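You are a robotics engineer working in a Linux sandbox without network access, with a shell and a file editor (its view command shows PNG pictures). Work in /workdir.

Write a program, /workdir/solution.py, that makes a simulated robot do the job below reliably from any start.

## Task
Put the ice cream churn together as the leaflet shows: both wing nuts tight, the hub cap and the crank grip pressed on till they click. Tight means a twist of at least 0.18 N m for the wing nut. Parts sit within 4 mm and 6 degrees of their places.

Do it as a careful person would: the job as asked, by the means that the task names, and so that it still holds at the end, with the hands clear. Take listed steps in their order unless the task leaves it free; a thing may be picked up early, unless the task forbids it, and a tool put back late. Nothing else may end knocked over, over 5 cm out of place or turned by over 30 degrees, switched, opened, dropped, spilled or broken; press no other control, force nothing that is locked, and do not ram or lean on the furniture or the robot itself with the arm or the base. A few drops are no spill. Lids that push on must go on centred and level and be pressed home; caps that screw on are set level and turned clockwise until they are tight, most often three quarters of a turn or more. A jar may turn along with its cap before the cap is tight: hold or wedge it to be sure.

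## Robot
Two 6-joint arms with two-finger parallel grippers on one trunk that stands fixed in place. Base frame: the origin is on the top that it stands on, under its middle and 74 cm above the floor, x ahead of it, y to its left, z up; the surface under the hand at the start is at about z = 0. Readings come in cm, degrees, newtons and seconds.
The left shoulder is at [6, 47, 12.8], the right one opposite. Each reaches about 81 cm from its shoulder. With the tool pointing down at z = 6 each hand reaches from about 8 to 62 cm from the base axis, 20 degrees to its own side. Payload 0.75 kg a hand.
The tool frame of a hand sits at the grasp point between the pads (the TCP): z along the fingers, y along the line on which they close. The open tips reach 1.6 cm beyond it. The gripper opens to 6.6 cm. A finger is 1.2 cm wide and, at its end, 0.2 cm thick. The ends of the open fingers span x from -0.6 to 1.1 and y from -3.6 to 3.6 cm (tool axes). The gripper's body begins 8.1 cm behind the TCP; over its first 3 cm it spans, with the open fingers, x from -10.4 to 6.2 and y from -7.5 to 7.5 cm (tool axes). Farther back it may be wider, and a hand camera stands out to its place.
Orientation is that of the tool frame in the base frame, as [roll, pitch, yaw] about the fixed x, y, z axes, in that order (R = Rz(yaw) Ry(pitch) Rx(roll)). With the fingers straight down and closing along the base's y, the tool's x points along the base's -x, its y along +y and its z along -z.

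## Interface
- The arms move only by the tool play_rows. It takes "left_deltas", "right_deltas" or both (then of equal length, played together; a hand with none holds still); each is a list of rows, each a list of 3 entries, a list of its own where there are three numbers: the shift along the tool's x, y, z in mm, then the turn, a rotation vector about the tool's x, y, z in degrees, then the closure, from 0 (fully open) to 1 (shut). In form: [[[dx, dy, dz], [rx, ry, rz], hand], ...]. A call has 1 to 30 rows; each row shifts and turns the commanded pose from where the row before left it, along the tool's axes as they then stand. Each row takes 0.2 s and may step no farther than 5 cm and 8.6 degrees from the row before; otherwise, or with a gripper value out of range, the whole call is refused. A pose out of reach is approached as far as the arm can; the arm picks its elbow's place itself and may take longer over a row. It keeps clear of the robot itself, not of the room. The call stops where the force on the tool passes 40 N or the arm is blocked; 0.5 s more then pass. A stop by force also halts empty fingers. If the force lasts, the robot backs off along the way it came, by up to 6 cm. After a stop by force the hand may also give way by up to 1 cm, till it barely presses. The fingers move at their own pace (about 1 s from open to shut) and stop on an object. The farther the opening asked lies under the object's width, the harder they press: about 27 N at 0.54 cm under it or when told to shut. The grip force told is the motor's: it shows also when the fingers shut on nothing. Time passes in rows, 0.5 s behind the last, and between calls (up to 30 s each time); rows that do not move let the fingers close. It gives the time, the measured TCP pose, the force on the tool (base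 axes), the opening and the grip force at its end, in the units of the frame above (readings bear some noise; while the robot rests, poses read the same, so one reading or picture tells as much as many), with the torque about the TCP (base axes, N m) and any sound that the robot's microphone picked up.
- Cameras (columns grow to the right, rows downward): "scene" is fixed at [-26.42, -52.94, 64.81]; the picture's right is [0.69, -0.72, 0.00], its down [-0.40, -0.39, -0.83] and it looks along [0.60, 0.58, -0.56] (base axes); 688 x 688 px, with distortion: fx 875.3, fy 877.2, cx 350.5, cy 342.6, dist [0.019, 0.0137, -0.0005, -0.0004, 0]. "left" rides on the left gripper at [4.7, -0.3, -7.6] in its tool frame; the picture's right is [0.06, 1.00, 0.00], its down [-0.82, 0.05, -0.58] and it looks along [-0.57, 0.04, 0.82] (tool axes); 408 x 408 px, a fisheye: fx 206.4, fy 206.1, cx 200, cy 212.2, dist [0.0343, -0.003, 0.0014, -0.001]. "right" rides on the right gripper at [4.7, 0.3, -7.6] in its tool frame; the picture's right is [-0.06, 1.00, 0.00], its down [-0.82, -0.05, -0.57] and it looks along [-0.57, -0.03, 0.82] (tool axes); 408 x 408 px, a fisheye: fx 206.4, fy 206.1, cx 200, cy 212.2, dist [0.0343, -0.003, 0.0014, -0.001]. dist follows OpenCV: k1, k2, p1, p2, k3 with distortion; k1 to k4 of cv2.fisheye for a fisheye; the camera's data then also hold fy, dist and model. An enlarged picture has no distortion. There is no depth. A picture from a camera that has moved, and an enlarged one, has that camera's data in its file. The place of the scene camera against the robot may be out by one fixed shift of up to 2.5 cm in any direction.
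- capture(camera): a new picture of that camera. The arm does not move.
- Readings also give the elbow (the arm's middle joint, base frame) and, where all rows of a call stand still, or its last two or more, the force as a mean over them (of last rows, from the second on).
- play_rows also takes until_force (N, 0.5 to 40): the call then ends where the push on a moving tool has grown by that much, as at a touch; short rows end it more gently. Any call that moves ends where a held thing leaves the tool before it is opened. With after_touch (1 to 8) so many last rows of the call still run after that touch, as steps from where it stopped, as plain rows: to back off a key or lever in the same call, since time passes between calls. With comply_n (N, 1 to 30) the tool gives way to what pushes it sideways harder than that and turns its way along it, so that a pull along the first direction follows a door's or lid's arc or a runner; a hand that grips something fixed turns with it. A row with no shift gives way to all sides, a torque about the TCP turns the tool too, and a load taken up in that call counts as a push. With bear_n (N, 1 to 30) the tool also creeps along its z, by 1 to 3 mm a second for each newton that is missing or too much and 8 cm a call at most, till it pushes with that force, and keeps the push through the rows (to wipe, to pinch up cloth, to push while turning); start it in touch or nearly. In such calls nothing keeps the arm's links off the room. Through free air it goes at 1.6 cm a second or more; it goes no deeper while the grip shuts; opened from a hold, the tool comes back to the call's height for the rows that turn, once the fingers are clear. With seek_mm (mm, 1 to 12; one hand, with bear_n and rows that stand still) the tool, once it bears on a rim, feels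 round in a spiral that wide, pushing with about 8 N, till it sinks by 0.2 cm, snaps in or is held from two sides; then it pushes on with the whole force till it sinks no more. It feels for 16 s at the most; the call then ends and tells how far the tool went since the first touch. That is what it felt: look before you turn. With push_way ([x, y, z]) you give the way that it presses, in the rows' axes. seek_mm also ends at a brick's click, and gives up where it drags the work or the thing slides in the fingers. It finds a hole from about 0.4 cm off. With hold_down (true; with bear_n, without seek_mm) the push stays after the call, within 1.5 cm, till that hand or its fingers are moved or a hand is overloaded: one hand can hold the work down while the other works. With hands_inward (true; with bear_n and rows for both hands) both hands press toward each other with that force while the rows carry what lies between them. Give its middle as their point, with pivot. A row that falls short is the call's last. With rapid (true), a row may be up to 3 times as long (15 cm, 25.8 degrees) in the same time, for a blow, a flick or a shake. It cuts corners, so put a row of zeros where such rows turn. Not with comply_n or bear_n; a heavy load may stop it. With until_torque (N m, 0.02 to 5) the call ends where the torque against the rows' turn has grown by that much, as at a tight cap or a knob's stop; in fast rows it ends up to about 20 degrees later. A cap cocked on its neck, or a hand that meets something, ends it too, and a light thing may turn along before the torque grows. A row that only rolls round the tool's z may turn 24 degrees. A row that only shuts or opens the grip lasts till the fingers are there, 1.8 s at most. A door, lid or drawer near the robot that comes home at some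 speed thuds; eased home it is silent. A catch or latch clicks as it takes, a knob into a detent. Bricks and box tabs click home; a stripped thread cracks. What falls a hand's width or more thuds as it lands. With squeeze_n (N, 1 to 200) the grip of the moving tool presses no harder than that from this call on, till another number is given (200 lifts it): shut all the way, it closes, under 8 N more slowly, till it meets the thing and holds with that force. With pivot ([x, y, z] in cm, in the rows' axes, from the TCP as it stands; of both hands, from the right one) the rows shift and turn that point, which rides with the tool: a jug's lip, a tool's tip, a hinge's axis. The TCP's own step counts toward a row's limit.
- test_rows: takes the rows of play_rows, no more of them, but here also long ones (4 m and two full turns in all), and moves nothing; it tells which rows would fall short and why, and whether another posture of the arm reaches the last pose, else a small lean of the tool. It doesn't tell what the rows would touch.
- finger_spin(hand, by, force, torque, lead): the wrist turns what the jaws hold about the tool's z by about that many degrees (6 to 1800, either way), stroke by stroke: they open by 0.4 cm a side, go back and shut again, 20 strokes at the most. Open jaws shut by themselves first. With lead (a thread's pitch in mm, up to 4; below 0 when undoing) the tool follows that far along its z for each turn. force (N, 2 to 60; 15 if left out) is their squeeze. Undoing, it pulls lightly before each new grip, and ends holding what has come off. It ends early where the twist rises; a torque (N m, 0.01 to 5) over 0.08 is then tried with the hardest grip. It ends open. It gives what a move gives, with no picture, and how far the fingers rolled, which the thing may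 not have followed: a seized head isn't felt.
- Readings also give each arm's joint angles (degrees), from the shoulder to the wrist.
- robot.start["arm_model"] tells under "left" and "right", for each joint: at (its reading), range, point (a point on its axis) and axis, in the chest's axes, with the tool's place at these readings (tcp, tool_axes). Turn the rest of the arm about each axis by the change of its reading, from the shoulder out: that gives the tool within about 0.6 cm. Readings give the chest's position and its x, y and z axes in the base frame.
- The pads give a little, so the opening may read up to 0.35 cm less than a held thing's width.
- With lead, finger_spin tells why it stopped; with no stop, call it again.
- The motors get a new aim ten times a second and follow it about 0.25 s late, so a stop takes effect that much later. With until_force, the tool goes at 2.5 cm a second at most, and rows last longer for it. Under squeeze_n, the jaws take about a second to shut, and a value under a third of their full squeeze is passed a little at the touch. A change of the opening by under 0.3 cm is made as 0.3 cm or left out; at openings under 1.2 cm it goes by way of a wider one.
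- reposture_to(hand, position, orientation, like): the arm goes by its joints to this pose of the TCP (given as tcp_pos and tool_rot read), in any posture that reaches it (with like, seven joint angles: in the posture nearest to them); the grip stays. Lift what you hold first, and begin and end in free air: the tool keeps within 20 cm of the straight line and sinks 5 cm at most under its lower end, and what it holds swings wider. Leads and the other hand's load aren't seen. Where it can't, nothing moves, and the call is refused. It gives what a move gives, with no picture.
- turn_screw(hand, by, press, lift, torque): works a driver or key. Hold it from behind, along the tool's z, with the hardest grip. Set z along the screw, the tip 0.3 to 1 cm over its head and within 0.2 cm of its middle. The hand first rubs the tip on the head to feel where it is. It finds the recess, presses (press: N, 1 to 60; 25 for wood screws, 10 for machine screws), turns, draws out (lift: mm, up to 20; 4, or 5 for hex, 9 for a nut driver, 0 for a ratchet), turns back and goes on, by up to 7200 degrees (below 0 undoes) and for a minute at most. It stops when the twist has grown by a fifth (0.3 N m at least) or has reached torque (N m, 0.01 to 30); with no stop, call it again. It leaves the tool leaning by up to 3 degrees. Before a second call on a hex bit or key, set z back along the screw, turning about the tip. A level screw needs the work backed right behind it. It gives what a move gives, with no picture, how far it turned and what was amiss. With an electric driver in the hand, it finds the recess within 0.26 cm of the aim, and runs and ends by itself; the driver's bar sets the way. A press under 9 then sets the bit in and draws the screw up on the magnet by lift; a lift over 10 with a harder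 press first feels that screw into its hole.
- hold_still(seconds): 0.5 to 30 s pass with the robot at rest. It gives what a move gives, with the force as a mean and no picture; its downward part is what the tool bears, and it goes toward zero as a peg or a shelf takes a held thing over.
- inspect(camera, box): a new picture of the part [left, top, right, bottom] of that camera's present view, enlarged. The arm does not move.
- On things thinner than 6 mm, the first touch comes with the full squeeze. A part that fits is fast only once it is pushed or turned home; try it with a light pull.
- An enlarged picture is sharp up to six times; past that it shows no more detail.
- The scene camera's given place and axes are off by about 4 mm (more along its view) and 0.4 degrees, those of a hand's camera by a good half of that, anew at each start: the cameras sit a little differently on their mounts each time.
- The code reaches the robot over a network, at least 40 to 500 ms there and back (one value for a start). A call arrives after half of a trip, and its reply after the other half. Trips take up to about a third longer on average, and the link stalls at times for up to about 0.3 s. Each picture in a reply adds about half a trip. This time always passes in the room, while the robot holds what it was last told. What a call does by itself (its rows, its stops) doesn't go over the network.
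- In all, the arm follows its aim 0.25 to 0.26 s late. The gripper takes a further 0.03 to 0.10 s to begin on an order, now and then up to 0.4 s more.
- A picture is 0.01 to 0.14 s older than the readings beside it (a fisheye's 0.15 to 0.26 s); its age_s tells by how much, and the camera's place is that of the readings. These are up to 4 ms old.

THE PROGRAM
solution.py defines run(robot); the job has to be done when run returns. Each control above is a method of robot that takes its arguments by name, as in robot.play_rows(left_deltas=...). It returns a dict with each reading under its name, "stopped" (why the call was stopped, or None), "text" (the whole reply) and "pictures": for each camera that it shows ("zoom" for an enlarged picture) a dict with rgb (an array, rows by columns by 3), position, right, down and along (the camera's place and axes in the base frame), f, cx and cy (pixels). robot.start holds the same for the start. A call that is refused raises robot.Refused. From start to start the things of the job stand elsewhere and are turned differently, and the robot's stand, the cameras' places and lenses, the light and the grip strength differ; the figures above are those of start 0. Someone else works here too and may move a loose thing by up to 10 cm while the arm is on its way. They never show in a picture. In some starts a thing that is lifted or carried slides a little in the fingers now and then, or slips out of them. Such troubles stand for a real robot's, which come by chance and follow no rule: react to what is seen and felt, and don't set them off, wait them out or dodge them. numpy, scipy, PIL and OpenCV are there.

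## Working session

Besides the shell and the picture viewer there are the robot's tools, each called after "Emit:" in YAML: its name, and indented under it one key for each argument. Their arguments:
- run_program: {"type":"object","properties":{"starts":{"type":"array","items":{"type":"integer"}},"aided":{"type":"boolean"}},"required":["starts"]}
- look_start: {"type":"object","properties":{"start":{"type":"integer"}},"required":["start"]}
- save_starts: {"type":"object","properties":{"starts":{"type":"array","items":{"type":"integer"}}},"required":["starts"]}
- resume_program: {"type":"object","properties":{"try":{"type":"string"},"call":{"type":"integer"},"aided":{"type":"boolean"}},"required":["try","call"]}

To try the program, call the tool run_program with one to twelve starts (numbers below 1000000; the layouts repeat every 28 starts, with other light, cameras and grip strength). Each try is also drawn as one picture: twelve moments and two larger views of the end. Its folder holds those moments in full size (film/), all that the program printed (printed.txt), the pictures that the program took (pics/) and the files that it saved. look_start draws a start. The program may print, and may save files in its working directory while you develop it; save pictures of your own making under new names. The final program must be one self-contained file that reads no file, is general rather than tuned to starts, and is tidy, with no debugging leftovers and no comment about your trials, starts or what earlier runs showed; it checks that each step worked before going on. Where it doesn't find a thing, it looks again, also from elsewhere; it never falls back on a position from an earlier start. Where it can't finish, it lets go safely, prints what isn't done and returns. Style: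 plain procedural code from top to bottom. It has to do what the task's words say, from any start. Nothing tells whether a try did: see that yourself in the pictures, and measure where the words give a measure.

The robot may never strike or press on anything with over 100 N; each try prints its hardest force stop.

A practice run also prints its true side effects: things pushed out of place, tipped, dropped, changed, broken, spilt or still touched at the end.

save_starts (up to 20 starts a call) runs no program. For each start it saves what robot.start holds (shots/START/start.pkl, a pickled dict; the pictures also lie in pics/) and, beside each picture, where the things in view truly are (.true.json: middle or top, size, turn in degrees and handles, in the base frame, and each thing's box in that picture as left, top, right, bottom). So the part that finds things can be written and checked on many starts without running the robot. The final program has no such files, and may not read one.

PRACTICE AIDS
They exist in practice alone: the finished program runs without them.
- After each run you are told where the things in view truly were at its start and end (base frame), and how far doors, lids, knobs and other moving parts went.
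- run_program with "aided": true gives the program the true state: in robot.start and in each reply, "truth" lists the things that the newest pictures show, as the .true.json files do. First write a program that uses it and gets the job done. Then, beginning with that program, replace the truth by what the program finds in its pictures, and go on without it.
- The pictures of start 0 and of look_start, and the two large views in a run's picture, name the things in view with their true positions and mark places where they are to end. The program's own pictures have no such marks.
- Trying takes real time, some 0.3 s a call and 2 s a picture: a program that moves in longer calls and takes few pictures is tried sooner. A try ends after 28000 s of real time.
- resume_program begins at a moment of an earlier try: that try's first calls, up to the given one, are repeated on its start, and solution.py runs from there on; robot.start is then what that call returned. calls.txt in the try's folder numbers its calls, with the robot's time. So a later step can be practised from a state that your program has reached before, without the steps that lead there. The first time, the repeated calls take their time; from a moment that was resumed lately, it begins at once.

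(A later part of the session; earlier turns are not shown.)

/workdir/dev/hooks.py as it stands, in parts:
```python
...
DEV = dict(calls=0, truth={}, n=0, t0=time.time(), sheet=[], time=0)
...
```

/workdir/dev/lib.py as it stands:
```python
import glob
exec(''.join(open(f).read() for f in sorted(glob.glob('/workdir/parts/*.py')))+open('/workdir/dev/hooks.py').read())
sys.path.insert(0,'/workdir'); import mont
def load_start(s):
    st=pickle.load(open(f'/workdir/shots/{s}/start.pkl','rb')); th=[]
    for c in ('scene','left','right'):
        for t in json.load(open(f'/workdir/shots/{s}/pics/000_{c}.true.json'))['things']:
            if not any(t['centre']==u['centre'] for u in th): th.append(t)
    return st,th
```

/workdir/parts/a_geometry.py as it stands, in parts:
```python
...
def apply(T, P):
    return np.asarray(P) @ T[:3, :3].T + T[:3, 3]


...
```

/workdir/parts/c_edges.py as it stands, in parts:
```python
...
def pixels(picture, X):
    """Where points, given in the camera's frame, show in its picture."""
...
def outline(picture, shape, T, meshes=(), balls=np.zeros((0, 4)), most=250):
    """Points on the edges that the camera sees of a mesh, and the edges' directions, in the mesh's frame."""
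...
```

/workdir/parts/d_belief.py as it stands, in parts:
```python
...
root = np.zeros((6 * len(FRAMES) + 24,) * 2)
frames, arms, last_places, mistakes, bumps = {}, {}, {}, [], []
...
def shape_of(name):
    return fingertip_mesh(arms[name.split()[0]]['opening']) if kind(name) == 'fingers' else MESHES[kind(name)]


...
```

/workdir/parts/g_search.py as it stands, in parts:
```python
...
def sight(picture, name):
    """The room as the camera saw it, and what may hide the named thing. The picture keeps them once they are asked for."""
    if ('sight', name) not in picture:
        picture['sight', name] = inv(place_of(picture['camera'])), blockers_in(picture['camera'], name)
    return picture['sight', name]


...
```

Emit:
run_program:
  starts: [84,85,86,87,88,89]
  aided: true

```text
start 84: the program ran to its end; ended at 599 s after 374 calls; force stops 0; side effects: none; picture: runs/043_start84/film.png
truly, at the start (base frame, cm): churn tub middle [18.2, 3.6, 8.8], turned -101.0 degrees; freezer can middle [18.9, 22.7, 5.8], turned 106.0 degrees; dasher middle [21.3, 32.6, 9.0], turned 75.0 degrees; can lid middle [32.7, 47.0, 1.2], turned 127.0 degrees; churn bridge middle [30.9, -17.5, 0.6], turned -90.0 degrees; brass bush middle [42.4, -5.4, 1.1], turned 62.0 degrees; churn crank middle [34.3, 7.0, 1.4], turned -81.0 degrees; wing nut middle [10.4, -13.3, 0.8], turned 101.0 degrees; wing nut middle [29.9, -31.1, 0.8], turned -150.0 degrees; hub cap middle [46.0, -20.8, 0.9], turned 79.0 degrees; crank grip middle [30.8, -3.4, 1.2], turned 109.0 degrees; dasher block middle [36.8, 29.5, 1.2], turned -90.0 degrees; ice cream churn leaflet middle [56.8, 7.0, 13.3], turned -93.0 degrees; pump collar middle [32.8, -49.0, 1.7], turned -90.0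 degrees
truly, at the end (base frame, cm): churn tub middle [18.2, 3.6, 8.8], turned -101.0 degrees; freezer can middle [18.3, 3.5, 7.6], turned 102.0 degrees; dasher middle [18.3, 3.5, 11.2], turned 78.0 degrees; can lid middle [9.5, 6.8, 1.2], turned 119.0 degrees; churn bridge middle [18.5, 3.5, 17.7], turned -101.0 degrees; brass bush middle [42.4, -5.4, 1.1], turned 62.0 degrees; churn crank middle [34.3, 7.0, 1.4], turned -81.0 degrees; wing nut middle [10.4, -13.3, 0.8], turned 101.0 degrees; wing nut middle [29.9, -31.1, 0.8], turned -150.0 degrees; hub cap middle [46.0, -20.8, 0.9], turned 79.0 degrees; crank grip middle [30.8, -3.4, 1.2], turned 109.0 degrees
Setback with the can: dropped on purpose.
Setback with the dasher: dropped on purpose.
Setback with the lid: dropped on purpose.
Setback with the bridge: dropped on purpose.

start 85: the program ran to its end; ended at 374 s after 270 calls; force stops 0; side effects: none; picture: runs/043_start85/film.png
truly, at the start (base frame, cm): churn tub middle [30.8, 10.3, 8.8], turned -105.0 degrees; freezer can middle [19.1, 55.0, 5.8], turned 12.0 degrees; dasher middle [30.8, 26.4, 9.0], turned -61.0 degrees; can lid middle [16.5, 33.5, 1.2], turned 77.0 degrees; churn bridge middle [44.0, 11.4, 0.6], turned -86.0 degrees; brass bush middle [47.5, 7.9, 1.1], turned 93.0 degrees; churn crank middle [37.6, -8.3, 1.4], turned 114.0 degrees; wing nut middle [14.2, 13.7, 0.8], turned -101.0 degrees; wing nut middle [38.2, -24.8, 0.8], turned -106.0 degrees; hub cap middle [16.8, 8.1, 0.9], turned -15.0 degrees; crank grip middle [13.3, 2.5, 1.2], turned 110.0 degrees; dasher block middle [41.8, 39.5, 1.2], turned -90.0 degrees; ice cream churn leaflet middle [61.3, 14.9, 13.3], turned -87.0 degrees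; pump collar middle [37.8, -39.0, 1.7], turned -90.0 degrees
truly, at the end (base frame, cm): churn tub middle [30.8, 10.3, 8.8], turned -105.0 degrees; freezer can middle [30.7, 10.3, 7.6], turned -73.0 degrees; dasher middle [30.6, 10.3, 11.3], turned -108.0 degrees; can lid middle [40.2, 0.6, 1.2], turned -25.0 degrees; churn bridge middle [30.3, 10.4, 17.8], turned -104.0 degrees; brass bush middle [47.5, 7.9, 1.1], turned 93.0 degrees; churn crank middle [37.6, -8.3, 1.4], turned 114.0 degrees; wing nut middle [14.2, 13.7, 0.8], turned -101.0 degrees; wing nut middle [38.2, -24.8, 0.8], turned -106.0 degrees; hub cap middle [16.8, 8.1, 0.9], turned -15.0 degrees; crank grip middle [13.3, 2.5, 1.2], turned 110.0 degrees; pump stand middle [32.3, -65.0, 1.5], turned -90.0 degrees; pump barrel middle [39.8, -79.0, 6.1], turned -90.0 degrees; dasher block middle [41.8, 39.5, 1.2], turned -90.0 degrees; dosing cup middle [28.3, -46.0, 2.6], turned -90.0 degrees; drying block middle [39.8, -86.0, 1.7], turned -90.0 degrees
Setback with the lid: dropped on purpose.
Setback with the bridge: dropped on purpose.

start 86: the program ran to its end; ended at 473 s after 351 calls; force stops 0; side effects: none; picture: runs/043_start86/film.png
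truly, at the start (base frame, cm): churn tub middle [25.1, 25.5, 8.8], turned 92.0 degrees; freezer can middle [21.5, 62.5, 5.8], turned 155.0 degrees; dasher middle [31.7, 44.4, 9.0], turned 77.0 degrees; can lid middle [12.3, 32.4, 1.2], turned 90.0 degrees; churn bridge middle [44.0, -1.3, 0.6], turned -91.0 degrees; brass bush middle [42.8, 35.5, 1.1], turned -171.0 degrees; churn crank middle [13.5, -6.0, 1.4], turned 109.0 degrees; wing nut middle [43.0, 17.2, 0.8], turned 156.0 degrees; wing nut middle [30.8, 3.6, 0.8], turned -170.0 degrees; hub cap middle [49.3, 12.9, 0.9], turned 103.0 degrees; crank grip middle [28.6, 9.3, 1.2], turned -8.0 degrees; square pump jar middle [39.8, -38.0, 5.3], turned -84.0 degrees; pump stand middle [32.3, -55.0, 1.5], turned -90.0 degrees; dosing cup middle [28.3, -36.0, 2.6], turned -90.0 degrees; dasher block middle [41.8, 49.5, 1.2], turned -90.0 degrees; pump barrel middle [39.8, -69.0, 6.1], turned -90.0 degrees
truly, at the end (base frame, cm): churn tub middle [25.1, 25.5, 8.8], turned 92.0 degrees; freezer can middle [25.9, 25.6, 7.9], turned 64.0 degrees; dasher middle [26.4, 25.6, 11.5], turned 6.0 degrees; can lid middle [26.7, 25.7, 14.1], turned -6.0 degrees; churn bridge middle [27.4, 25.7, 15.9], turned -88.0 degrees; brass bush middle [42.8, 35.5, 1.1], turned -171.0 degrees; churn crank middle [13.5, -6.0, 1.4], turned 109.0 degrees; wing nut middle [43.0, 17.2, 0.8], turned 156.0 degrees; wing nut middle [30.8, 3.6, 0.8], turned -170.0 degrees; hub cap middle [49.3, 12.9, 0.9], turned 103.0 degrees; crank grip middle [28.6, 9.3, 1.2], turned -8.0 degrees; ice cream churn leaflet middle [62.7, 25.0, 13.3], turned -90.0 degrees
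Setback with the dasher: dropped on purpose.
Setback with the bridge: dropped on purpose.

start 87: the program ran to its end; ended at 498 s after 326 calls; force stops 0; side effects: none; picture: runs/043_start87/film.png
truly, at the start (base frame, cm): churn tub middle [29.8, 0.8, 8.8], turned -81.0 degrees; freezer can middle [17.0, 34.8, 5.8], turned -71.0 degrees; dasher middle [46.3, 37.1, 9.0], turned 122.0 degrees; can lid middle [12.1, 0.9, 1.2], turned 59.0 degrees; churn bridge middle [10.2, -17.4, 0.6], turned -118.0 degrees; brass bush middle [13.2, 22.2, 1.1], turned 5.0 degrees; churn crank middle [24.3, -42.9, 1.4], turned 44.0 degrees; wing nut middle [27.9, -23.9, 0.8], turned -52.0 degrees; wing nut middle [10.5, -34.2, 0.8], turned -123.0 degrees; hub cap middle [34.2, -20.1, 0.9], turned -47.0 degrees; crank grip middle [22.6, -16.6, 1.2], turned -27.0 degrees; pump collar middle [32.8, -54.0, 1.7], turned -90.0 degrees; dasher block middle [36.8, 24.5, 1.2], turned -90.0 degrees; square pump jar middle [34.8, -63.0, 5.3], turned -84.0 degrees; dosing cup middle [23.3, -61.0, 2.6], turned -90.0 degrees
truly, at the end (base frame, cm): churn tub middle [29.8, 0.8, 8.8], turned -81.0 degrees; freezer can middle [29.7, 0.8, 7.6], turned -83.0 degrees; dasher middle [29.7, 0.7, 11.2], turned 96.0 degrees; can lid middle [29.7, 0.7, 13.9], turned 141.0 degrees; churn bridge middle [29.7, 1.1, 18.2], turned -81.0 degrees; brass bush middle [13.2, 22.2, 1.1], turned 5.0 degrees; churn crank middle [24.3, -42.9, 1.4], turned 44.0 degrees; wing nut middle [27.9, -23.9, 0.8], turned -52.0 degrees; wing nut middle [10.5, -34.2, 0.8], turned -123.0 degrees; hub cap middle [34.2, -20.1, 0.9], turned -47.0 degrees; crank grip middle [22.6, -16.6,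 1.2], turned -27.0 degrees; dosing cup middle [23.3, -61.0, 2.6], turned -90.0 degrees; pump stand middle [27.3, -80.0, 1.5], turned -90.0 degrees; square pump jar middle [34.8, -63.0, 5.3], turned -84.0 degrees; pump collar middle [32.8, -54.0, 1.7], turned -90.0 degrees; dasher block middle [36.8, 24.5, 1.2], turned -90.0 degrees
Setback with the can: the can is not as it was.
Setback with the can: dropped on purpose.
Setback with the bridge: dropped on purpose.

start 88: the program ran to its end; ended at 1004 s after 558 calls; force stops 0; side effects: none; picture: runs/043_start88/film.png
truly, at the start (base frame, cm): churn tub middle [29.3, 5.2, 8.8], turned -98.0 degrees; freezer can middle [48.0, 43.6, 5.8], turned 25.0 degrees; dasher middle [47.7, 14.9, 9.0], turned -156.0 degrees; can lid middle [29.8, 25.1, 1.2], turned -176.0 degrees; churn bridge middle [42.7, -20.4, 0.6], turned -112.0 degrees; brass bush middle [21.3, 29.8, 1.1], turned 39.0 degrees; churn crank middle [16.2, -2.1, 1.4], turned -9.0 degrees; wing nut middle [48.2, -1.0, 0.8], turned -59.0 degrees; wing nut middle [16.5, 3.2, 0.8], turned 9.0 degrees; hub cap middle [21.2, -28.4, 0.9], turned -144.0 degrees; crank grip middle [30.9, -22.3, 1.2], turned -7.0 degrees; pump collar middle [37.8, -49.0, 1.7], turned -90.0 degrees; dasher block middle [41.8, 29.5, 1.2], turned -90.0 degrees; ice cream churn leaflet middle [62.7, 5.0, 13.3], turned -90.0 degrees; dosing cup middle [28.3, -56.0, 2.6], turned -90.0 degrees; square pump jar middle [39.8, -58.0, 5.3], turned -84.0 degrees
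truly, at the end (base frame, cm): churn tub middle [29.3, 5.2, 8.8], turned -98.0 degrees; freezer can middle [29.4, 5.2, 7.6], turned -28.0 degrees; dasher middle [29.5, 5.2, 11.2], turned 171.0 degrees; can lid middle [29.4, 5.2, 13.9], turned 161.0 degrees; churn bridge middle [19.7, 5.1, 0.6], turned -63.0 degrees; brass bush middle [21.3, 29.8, 1.1], turned 39.0 degrees; churn crank middle [15.3, -2.4, 1.4], turned -20.0 degrees; wing nut middle [48.2, -1.0, 0.8], turned -59.0 degrees; wing nut middle [12.5, 2.8, 0.7], turned -42.0 degrees; hub cap middle [21.2, -28.4, 0.9], turned -144.0 degrees; crank grip middle [31.0, -22.0, 1.2], turned 65.0 degrees; pump stand middle [32.3, -75.0, 1.5], turned -90.0 degrees; dosing cup middle [28.3, -56.0, 2.6], turned -90.0 degrees; square pump jar middle [39.8, -58.0, 5.3], turned -84.0 degrees; pump collar middle [37.8, -49.0, 1.7], turned -90.0 degrees
Setback with the can: dropped on purpose.
Setback with the dasher: dropped on purpose.
Setback with the bridge: dropped on purpose.
Setback with the bridge: no grasp leads the bridge to its place.
Setback with the bridge: no grasp leads the bridge to its place.
Setback with the bridge: no grasp leads the bridge to its place.
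Setback with the bridge: no grasp leads the bridge to its place.
Setback with the bridge: no grasp leads the bridge to its place.
Setback with the bridge: no grasp leads the bridge to its place.
Setback with the bridge: no grasp leads the bridge to its place.
Setback with the bridge: no grasp leads the bridge to its place.
Setback with the bridge: no grasp leads the bridge to its place.
Setback with the bridge: no grasp leads the bridge to its place.
Setback with the bridge: no grasp leads the bridge to its place.
Not done: bridge, bush, first nut, second nut, crank, cap, grip.

start 89: the program ran to its end; ended at 1135 s after 665 calls; force stops 0; side effects: none; picture: runs/043_start89/film.png
truly, at the start (base frame, cm): churn tub middle [32.9, -18.9, 8.8], turned 100.0 degrees; freezer can middle [17.4, 30.2, 5.8], turned 62.0 degrees; dasher middle [36.8, 1.6, 9.0], turned 96.0 degrees; can lid middle [32.0, 16.0, 1.2], turned 169.0 degrees; churn bridge middle [49.1, -36.1, 0.6], turned 100.0 degrees; brass bush middle [48.2, -1.8, 1.1], turned 161.0 degrees; churn crank middle [17.6, -6.3, 1.4], turned 81.0 degrees; wing nut middle [25.6, -38.9, 0.8], turned -115.0 degrees; wing nut middle [19.6, -31.3, 0.8], turned 75.0 degrees; hub cap middle [40.1, -34.9, 0.9], turned 56.0 degrees; crank grip middle [42.6, -3.3, 1.2], turned 90.0 degrees; pump collar middle [37.8, -59.0, 1.7], turned -90.0 degrees; dasher block middle [41.8, 19.5, 1.2], turned -90.0 degrees; dosing cup middle [28.3, -66.0, 2.6], turned -90.0 degrees; square pump jar middle [39.8, -68.0, 5.3], turned -84.0 degrees
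truly, at the end (base frame, cm): churn tub middle [32.9, -18.9, 8.8], turned 100.0 degrees; freezer can middle [32.9, -19.0, 7.6], turned 31.0 degrees; dasher middle [47.3, -8.5, 2.3], turned -20.0 degrees; can lid middle [32.0, 16.0, 1.2], turned 169.0 degrees; churn bridge middle [49.1, -36.1, 0.6], turned 100.0 degrees; brass bush middle [48.2, -1.8, 1.1], turned 161.0 degrees; churn crank middle [17.6, -6.3, 1.4], turned 81.0 degrees; wing nut middle [25.6, -38.9, 0.8], turned -115.0 degrees; wing nut middle [19.6, -31.3, 0.8], turned 75.0 degrees; hub cap middle [40.1, -34.9, 0.9], turned 56.0 degrees; crank grip middle [45.6, -1.3, 1.2], turned -1.0 degrees; dosing cup middle [28.3, -66.0, 2.6], turned -90.0 degrees; pump stand middle [32.3, -85.0, 1.5], turned -90.0 degrees; square pump jar middle [39.8, -68.0, 5.3], turned -84.0 degrees; pump collar middle [37.8, -59.0, 1.7], turned -90.0 degrees; pump barrel middle [39.8, -99.0, 6.1], turned -90.0 degrees
Setback with the dasher: dropped on purpose.
Setback with the dasher: no grasp leads the dasher to its place.
Setback with the dasher: no grasp leads the dasher to its place.
Setback with the dasher: no grasp leads the dasher to its place.
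Setback with the dasher: no grasp leads the dasher to its place.
Setback with the dasher: no grasp leads the dasher to its place.
Setback with the dasher: no grasp leads the dasher to its place.
Setback with the dasher: no grasp leads the dasher to its place.
Setback with the dasher: no grasp leads the dasher to its place.
Setback with the dasher: no grasp leads the dasher to its place.
Setback with the dasher: no grasp leads the dasher to its place.
Setback with the dasher: no grasp leads the dasher to its place.
Not done: dasher, lid, bridge, bush, first nut, second nut, crank, cap, grip.
```

```bash
cd /workdir; grep -h "CASE" runs/043_start8*/log.txt | sed -e "s/'box.*}\]//" -e "s/'name': '[a-z ]*', //" -e "s/'size': [^]]*\], //"| cut -c1-200; grep "recognise.*dasher 0.[5-9]" -A1 runs/043_start89/log.txt | tail -4;  grep "truth dasher" runs/043_start89/log.txt | tail -1; awk '/CASE lid/{c++} c>=1' runs/043_start85/log.txt | grep lid | head -6 | cut -c1-160;  grep "recognise.*bridge 0.[5-9]" -A1 runs/043_start88/log.txt | tail -2; ls runs/043*/case*
```

```text
[124] CASE can [{'centre': [18.2, 3.6, 7.6], 'yaw': 99.0, 'tilt': 0, 'foot_top_z': [1.8, 13.4]}] [17.92  3.89  7.54]
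[308] CASE lid [{'centre': [9.5, 6.8, 1.2], 'yaw': 119.0, 'tilt': 180, 'foot_top_z': [0.0, 2.3]}] [17.98  3.61 13.85]
[374] CASE bridge [{'centre': [18.5, 3.5, 17.7], 'yaw': -101.0, 'tilt': 37, 'foot_top_z': [16.2, 19.2]}] [17.93  3.75 16.15]
[200] CASE lid [{'centre': [41.1, 0.9, 1.8], 'yaw': -26.0, 'tilt': 17, 'foot_top_z': [-0.5, 4.1]}] [30.28 10.37 13.85]
[270] CASE bridge [{'centre': [30.3, 10.4, 17.8], 'yaw': -104.0, 'tilt': 40, 'foot_top_z': [16.1, 19.4]}] [30.33 10.22 16.16]
[351] CASE bridge [{'centre': [27.4, 25.7, 15.9], 'yaw': -88.0, 'tilt': 18, 'foot_top_z': [14.7, 17.0]}] [24.87 25.24 16.17]
[153] CASE can [{'centre': [29.8, 0.8, 7.6], 'yaw': -79.0, 'tilt': 0, 'foot_top_z': [1.8, 13.4]}] [29.8   1.11  7.55]
[326] CASE bridge [{'centre': [29.7, 1.1, 18.2], 'yaw': -81.0, 'tilt': 0, 'foot_top_z': [17.6, 18.8]}] [29.85  1.1  16.15]
[115] CASE can [{'centre': [29.4, 5.1, 7.6], 'yaw': -26.0, 'tilt': 0, 'foot_top_z': [1.8, 13.4]}] [29.8   5.12  7.55]
[178] CASE dasher [{'centre': [29.4, 5.1, 11.2], 'yaw': 175.0, 'tilt': 0, 'foot_top_z': [2.2, 20.2]}] [29.73  5.1  11.15]
[297] CASE bridge [{'centre': [19.7, 5.1, 0.6], 'yaw': -63.0, 'tilt': 180, 'foot_top_z': [0.0, 1.2]}] [29.72  5.05 16.17]
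[347] CASE bridge [{'centre': [19.7, 5.1, 0.6], 'yaw': -63.0, 'tilt': 180, 'foot_top_z': [0.0, 1.2]}] [29.81  5.07 16.17]
[366] CASE bridge [{'centre': [19.7, 5.1, 0.6], 'yaw': -63.0, 'tilt': 180, 'foot_top_z': [0.0, 1.2]}] [29.82  5.08 16.17]
[388] CASE bridge [{'centre': [19.7, 5.1, 0.6], 'yaw': -63.0, 'tilt': 180, 'foot_top_z': [0.0, 1.2]}] [29.82  5.07 16.18]
[411] CASE bridge [{'centre': [19.7, 5.1, 0.6], 'yaw': -63.0, 'tilt': 180, 'foot_top_z': [0.0, 1.2]}] [29.82  5.06 16.18]
[435] CASE bridge [{'centre': [19.7, 5.1, 0.6], 'yaw': -63.0, 'tilt': 180, 'foot_top_z': [0.0, 1.2]}] [29.82  5.05 16.18]
[457] CASE bridge [{'centre': [19.7, 5.1, 0.6], 'yaw': -63.0, 'tilt': 180, 'foot_top_z': [0.0, 1.2]}] [29.81  5.04 16.18]
[480] CASE bridge [{'centre': [19.7, 5.1, 0.6], 'yaw': -63.0, 'tilt': 180, 'foot_top_z': [0.0, 1.2]}] [29.81  5.03 16.18]
[503] CASE bridge [{'centre': [19.7, 5.1, 0.6], 'yaw': -63.0, 'tilt': 180, 'foot_top_z': [0.0, 1.2]}] [29.81  5.03 16.18]
[527] CASE bridge [{'centre': [19.7, 5.1, 0.6], 'yaw': -63.0, 'tilt': 180, 'foot_top_z': [0.0, 1.2]}] [29.82  5.02 16.19]
[550] CASE bridge [{'centre': [19.7, 5.1, 0.6], 'yaw': -63.0, 'tilt': 180, 'foot_top_z': [0.0, 1.2]}] [29.82  5.02 16.19]
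[207] CASE dasher [{'centre': [47.3, -8.5, 2.3], 'yaw': -20.0, 'tilt': 88, 'foot_top_z': [-1.7, 6.3]}] [ 32.61 -19.    11.13]
[252] CASE dasher [{'centre': [47.3, -8.5, 2.3], 'yaw': -20.0, 'tilt': 88, 'foot_top_z': [-1.7, 6.3]}] [ 32.5  -19.03  11.15]
[293] CASE dasher [{'centre': [47.3, -8.5, 2.3], 'yaw': -20.0, 'tilt': 88, 'foot_top_z': [-1.7, 6.3]}] [ 32.47 -19.    11.16]
[336] CASE dasher [{'centre': [47.3, -8.5, 2.3], 'yaw': -20.0, 'tilt': 88, 'foot_top_z': [-1.7, 6.3]}] [ 32.46 -18.99  11.17]
[379] CASE dasher [{'centre': [47.3, -8.5, 2.3], 'yaw': -20.0, 'tilt': 88, 'foot_top_z': [-1.7, 6.3]}] [ 32.45 -19.01  11.17]
[422] CASE dasher [{'centre': [47.3, -8.5, 2.3], 'yaw': -20.0, 'tilt': 88, 'foot_top_z': [-1.7, 6.3]}] [ 32.44 -19.    11.17]
[465] CASE dasher [{'centre': [47.3, -8.5, 2.3], 'yaw': -20.0, 'tilt': 88, 'foot_top_z': [-1.7, 6.3]}] [ 32.44 -19.    11.18]
[508] CASE dasher [{'centre': [47.3, -8.5, 2.3], 'yaw': -20.0, 'tilt': 88, 'foot_top_z': [-1.7, 6.3]}] [ 32.44 -19.    11.18]
[552] CASE dasher [{'centre': [47.3, -8.5, 2.3], 'yaw': -20.0, 'tilt': 88, 'foot_top_z': [-1.7, 6.3]}] [ 32.44 -19.    11.18]
[593] CASE dasher [{'centre': [47.3, -8.5, 2.3], 'yaw': -20.0, 'tilt': 88, 'foot_top_z': [-1.7, 6.3]}] [ 32.44 -18.99  11.18]
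[636] CASE dasher [{'centre': [47.3, -8.5, 2.3], 'yaw': -20.0, 'tilt': 88, 'foot_top_z': [-1.7, 6.3]}] [ 32.43 -18.99  11.19]
[26]   pic 15
--
[237]   recognise scene [46.78 -8.2   2.63] dasher 0.63
[237]   pic 124
[190]    truth dasher [47.3, -8.5, 2.3] yaw -20.0 tilt 88 | belief-truth [-15.11 -10.92  22.16] yaw 11 tilt 0.2
[200] CASE lid [{'name': 'can lid', 'centre': [41.1, 0.9, 1.8], 'size': [6.0, 6.0, 2.3], 'yaw': -26.0, 'tilt': 17, 'foot_top_z': [-0.5, 4.1]}] [30.28 10.37 13.8
[210]   pic 91 left camera f206 tub 0.74 bridge 0.64 dasher 0.65 block 0.78 can 0.68 crank 0.74 lid 0.72
[210]   pic 92 left camera f941 tub 0.55 dasher 0.66 can 0.82 lid 0.54
[210]   pic 93 scene f5568 tub 0.62 bridge 0.82 dasher 0.70 block 0.81 can 0.78 lid 0.16
[210]   seated? lid [ 0.1  -0.03 -0.66] lean 1.1 turn -0.6
[210] == checkpoint lid done sim 286 s, real 288 s
[557]   recognise left camera [20.09  5.09  0.55] bridge 0.81
[557]   pic 278
runs/043_start84/case_bridge.pkl
runs/043_start84/case_can.pkl
runs/043_start84/case_lid.pkl
runs/043_start85/case_bridge.pkl
runs/043_start85/case_lid.pkl
runs/043_start86/case_bridge.pkl
runs/043_start87/case_bridge.pkl
runs/043_start87/case_can.pkl
runs/043_start88/case_bridge.pkl
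runs/043_start88/case_can.pkl
runs/043_start88/case_dasher.pkl
runs/043_start89/case_dasher.pkl
```

```bash
cd /workdir && cat > dev/cs.py <<'E'
import glob,sys
exec(open('/workdir/dev/lib.py').read())
def load(f):
    d=pickle.load(open(f,'rb')); root[:]=d['root']; frames.clear(); frames.update(d['frames']); arms.update(d['arms']); last_places.clear(); last_places.update(d.get('last',{})); DEV['truth']=d.get('truth',[]); return d
def over(pic,name,T,size=330):
    im=np.clip(255*(pic['rgb']/255.)**0.7,0,255).astype(np.uint8)
    view,bl=sight(pic,name); k=size/len(im); im=cv2.resize(im,(size,size),interpolation=cv2.INTER_AREA)
    if T is not None:
        V=view@T
        for x,y in np.round(pixels(pic,apply(V,outline(pic,shape_of(name),V,*bl,most=400)[0]))*k).astype(int).clip(0,size-1): im[y,x]=(0,255,0)
    return im
def sheet(ims,cols,f='/workdir/pics/a.png'):
    ims=ims+[ims[0]*0]*(-len(ims)%cols)
    cv2.imwrite(f,np.vstack([np.hstack(ims[i:i+cols]) for i in range(0,len(ims),cols)])[...,::-1])
if __name__=='__main__' and len(sys.argv)>1 and sys.argv[1]=='show':
    ims=[]
    for f in sys.argv[2:]:
        d=load('/workdir/runs/'+f); print(f,[(p['camera'],int(p['f'])) for p in d['pictures']])
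        row=[over(p,d['name'],None,270) for p in d['pictures']]; ims+=row+[row[0]*0]*(3-len(row))
    sheet(ims,6)
E
python dev/cs.py show 043_start84/case_bridge.pkl 043_start84/case_lid.pkl 043_start86/case_bridge.pkl 043_start87/case_bridge.pkl 043_start88/case_dasher.pkl 043_start87/case_can.pkl; python - <<'E'
import cv2,numpy as np
a=cv2.imread('/workdir/pics/a.png')
r=[cv2.resize(cv2.imread('/workdir/runs/%s.jpg'%f),(405,405),interpolation=cv2.INTER_AREA) for f in ('043_start89/looks/124','043_start88/looks/278','043_start85/looks/092','043_start85/looks/093')]
cv2.imwrite('/workdir/pics/a.png',np.vstack([a,np.hstack(r)]))
E
```

```text
043_start84/case_bridge.pkl [('scene', 2043), ('left camera', 210), ('right camera', 229)]
043_start84/case_lid.pkl [('scene', 3713), ('right camera', 390), ('left camera', 378)]
043_start86/case_bridge.pkl [('scene', 2641), ('left camera', 225), ('right camera', 230)]
043_start87/case_bridge.pkl [('scene', 4121), ('right camera', 231), ('left camera', 239)]
043_start88/case_dasher.pkl [('scene', 2332), ('right camera', 234), ('left camera', 230)]
043_start87/case_can.pkl [('scene', 5415), ('left camera', 294), ('right camera', 291)]
```

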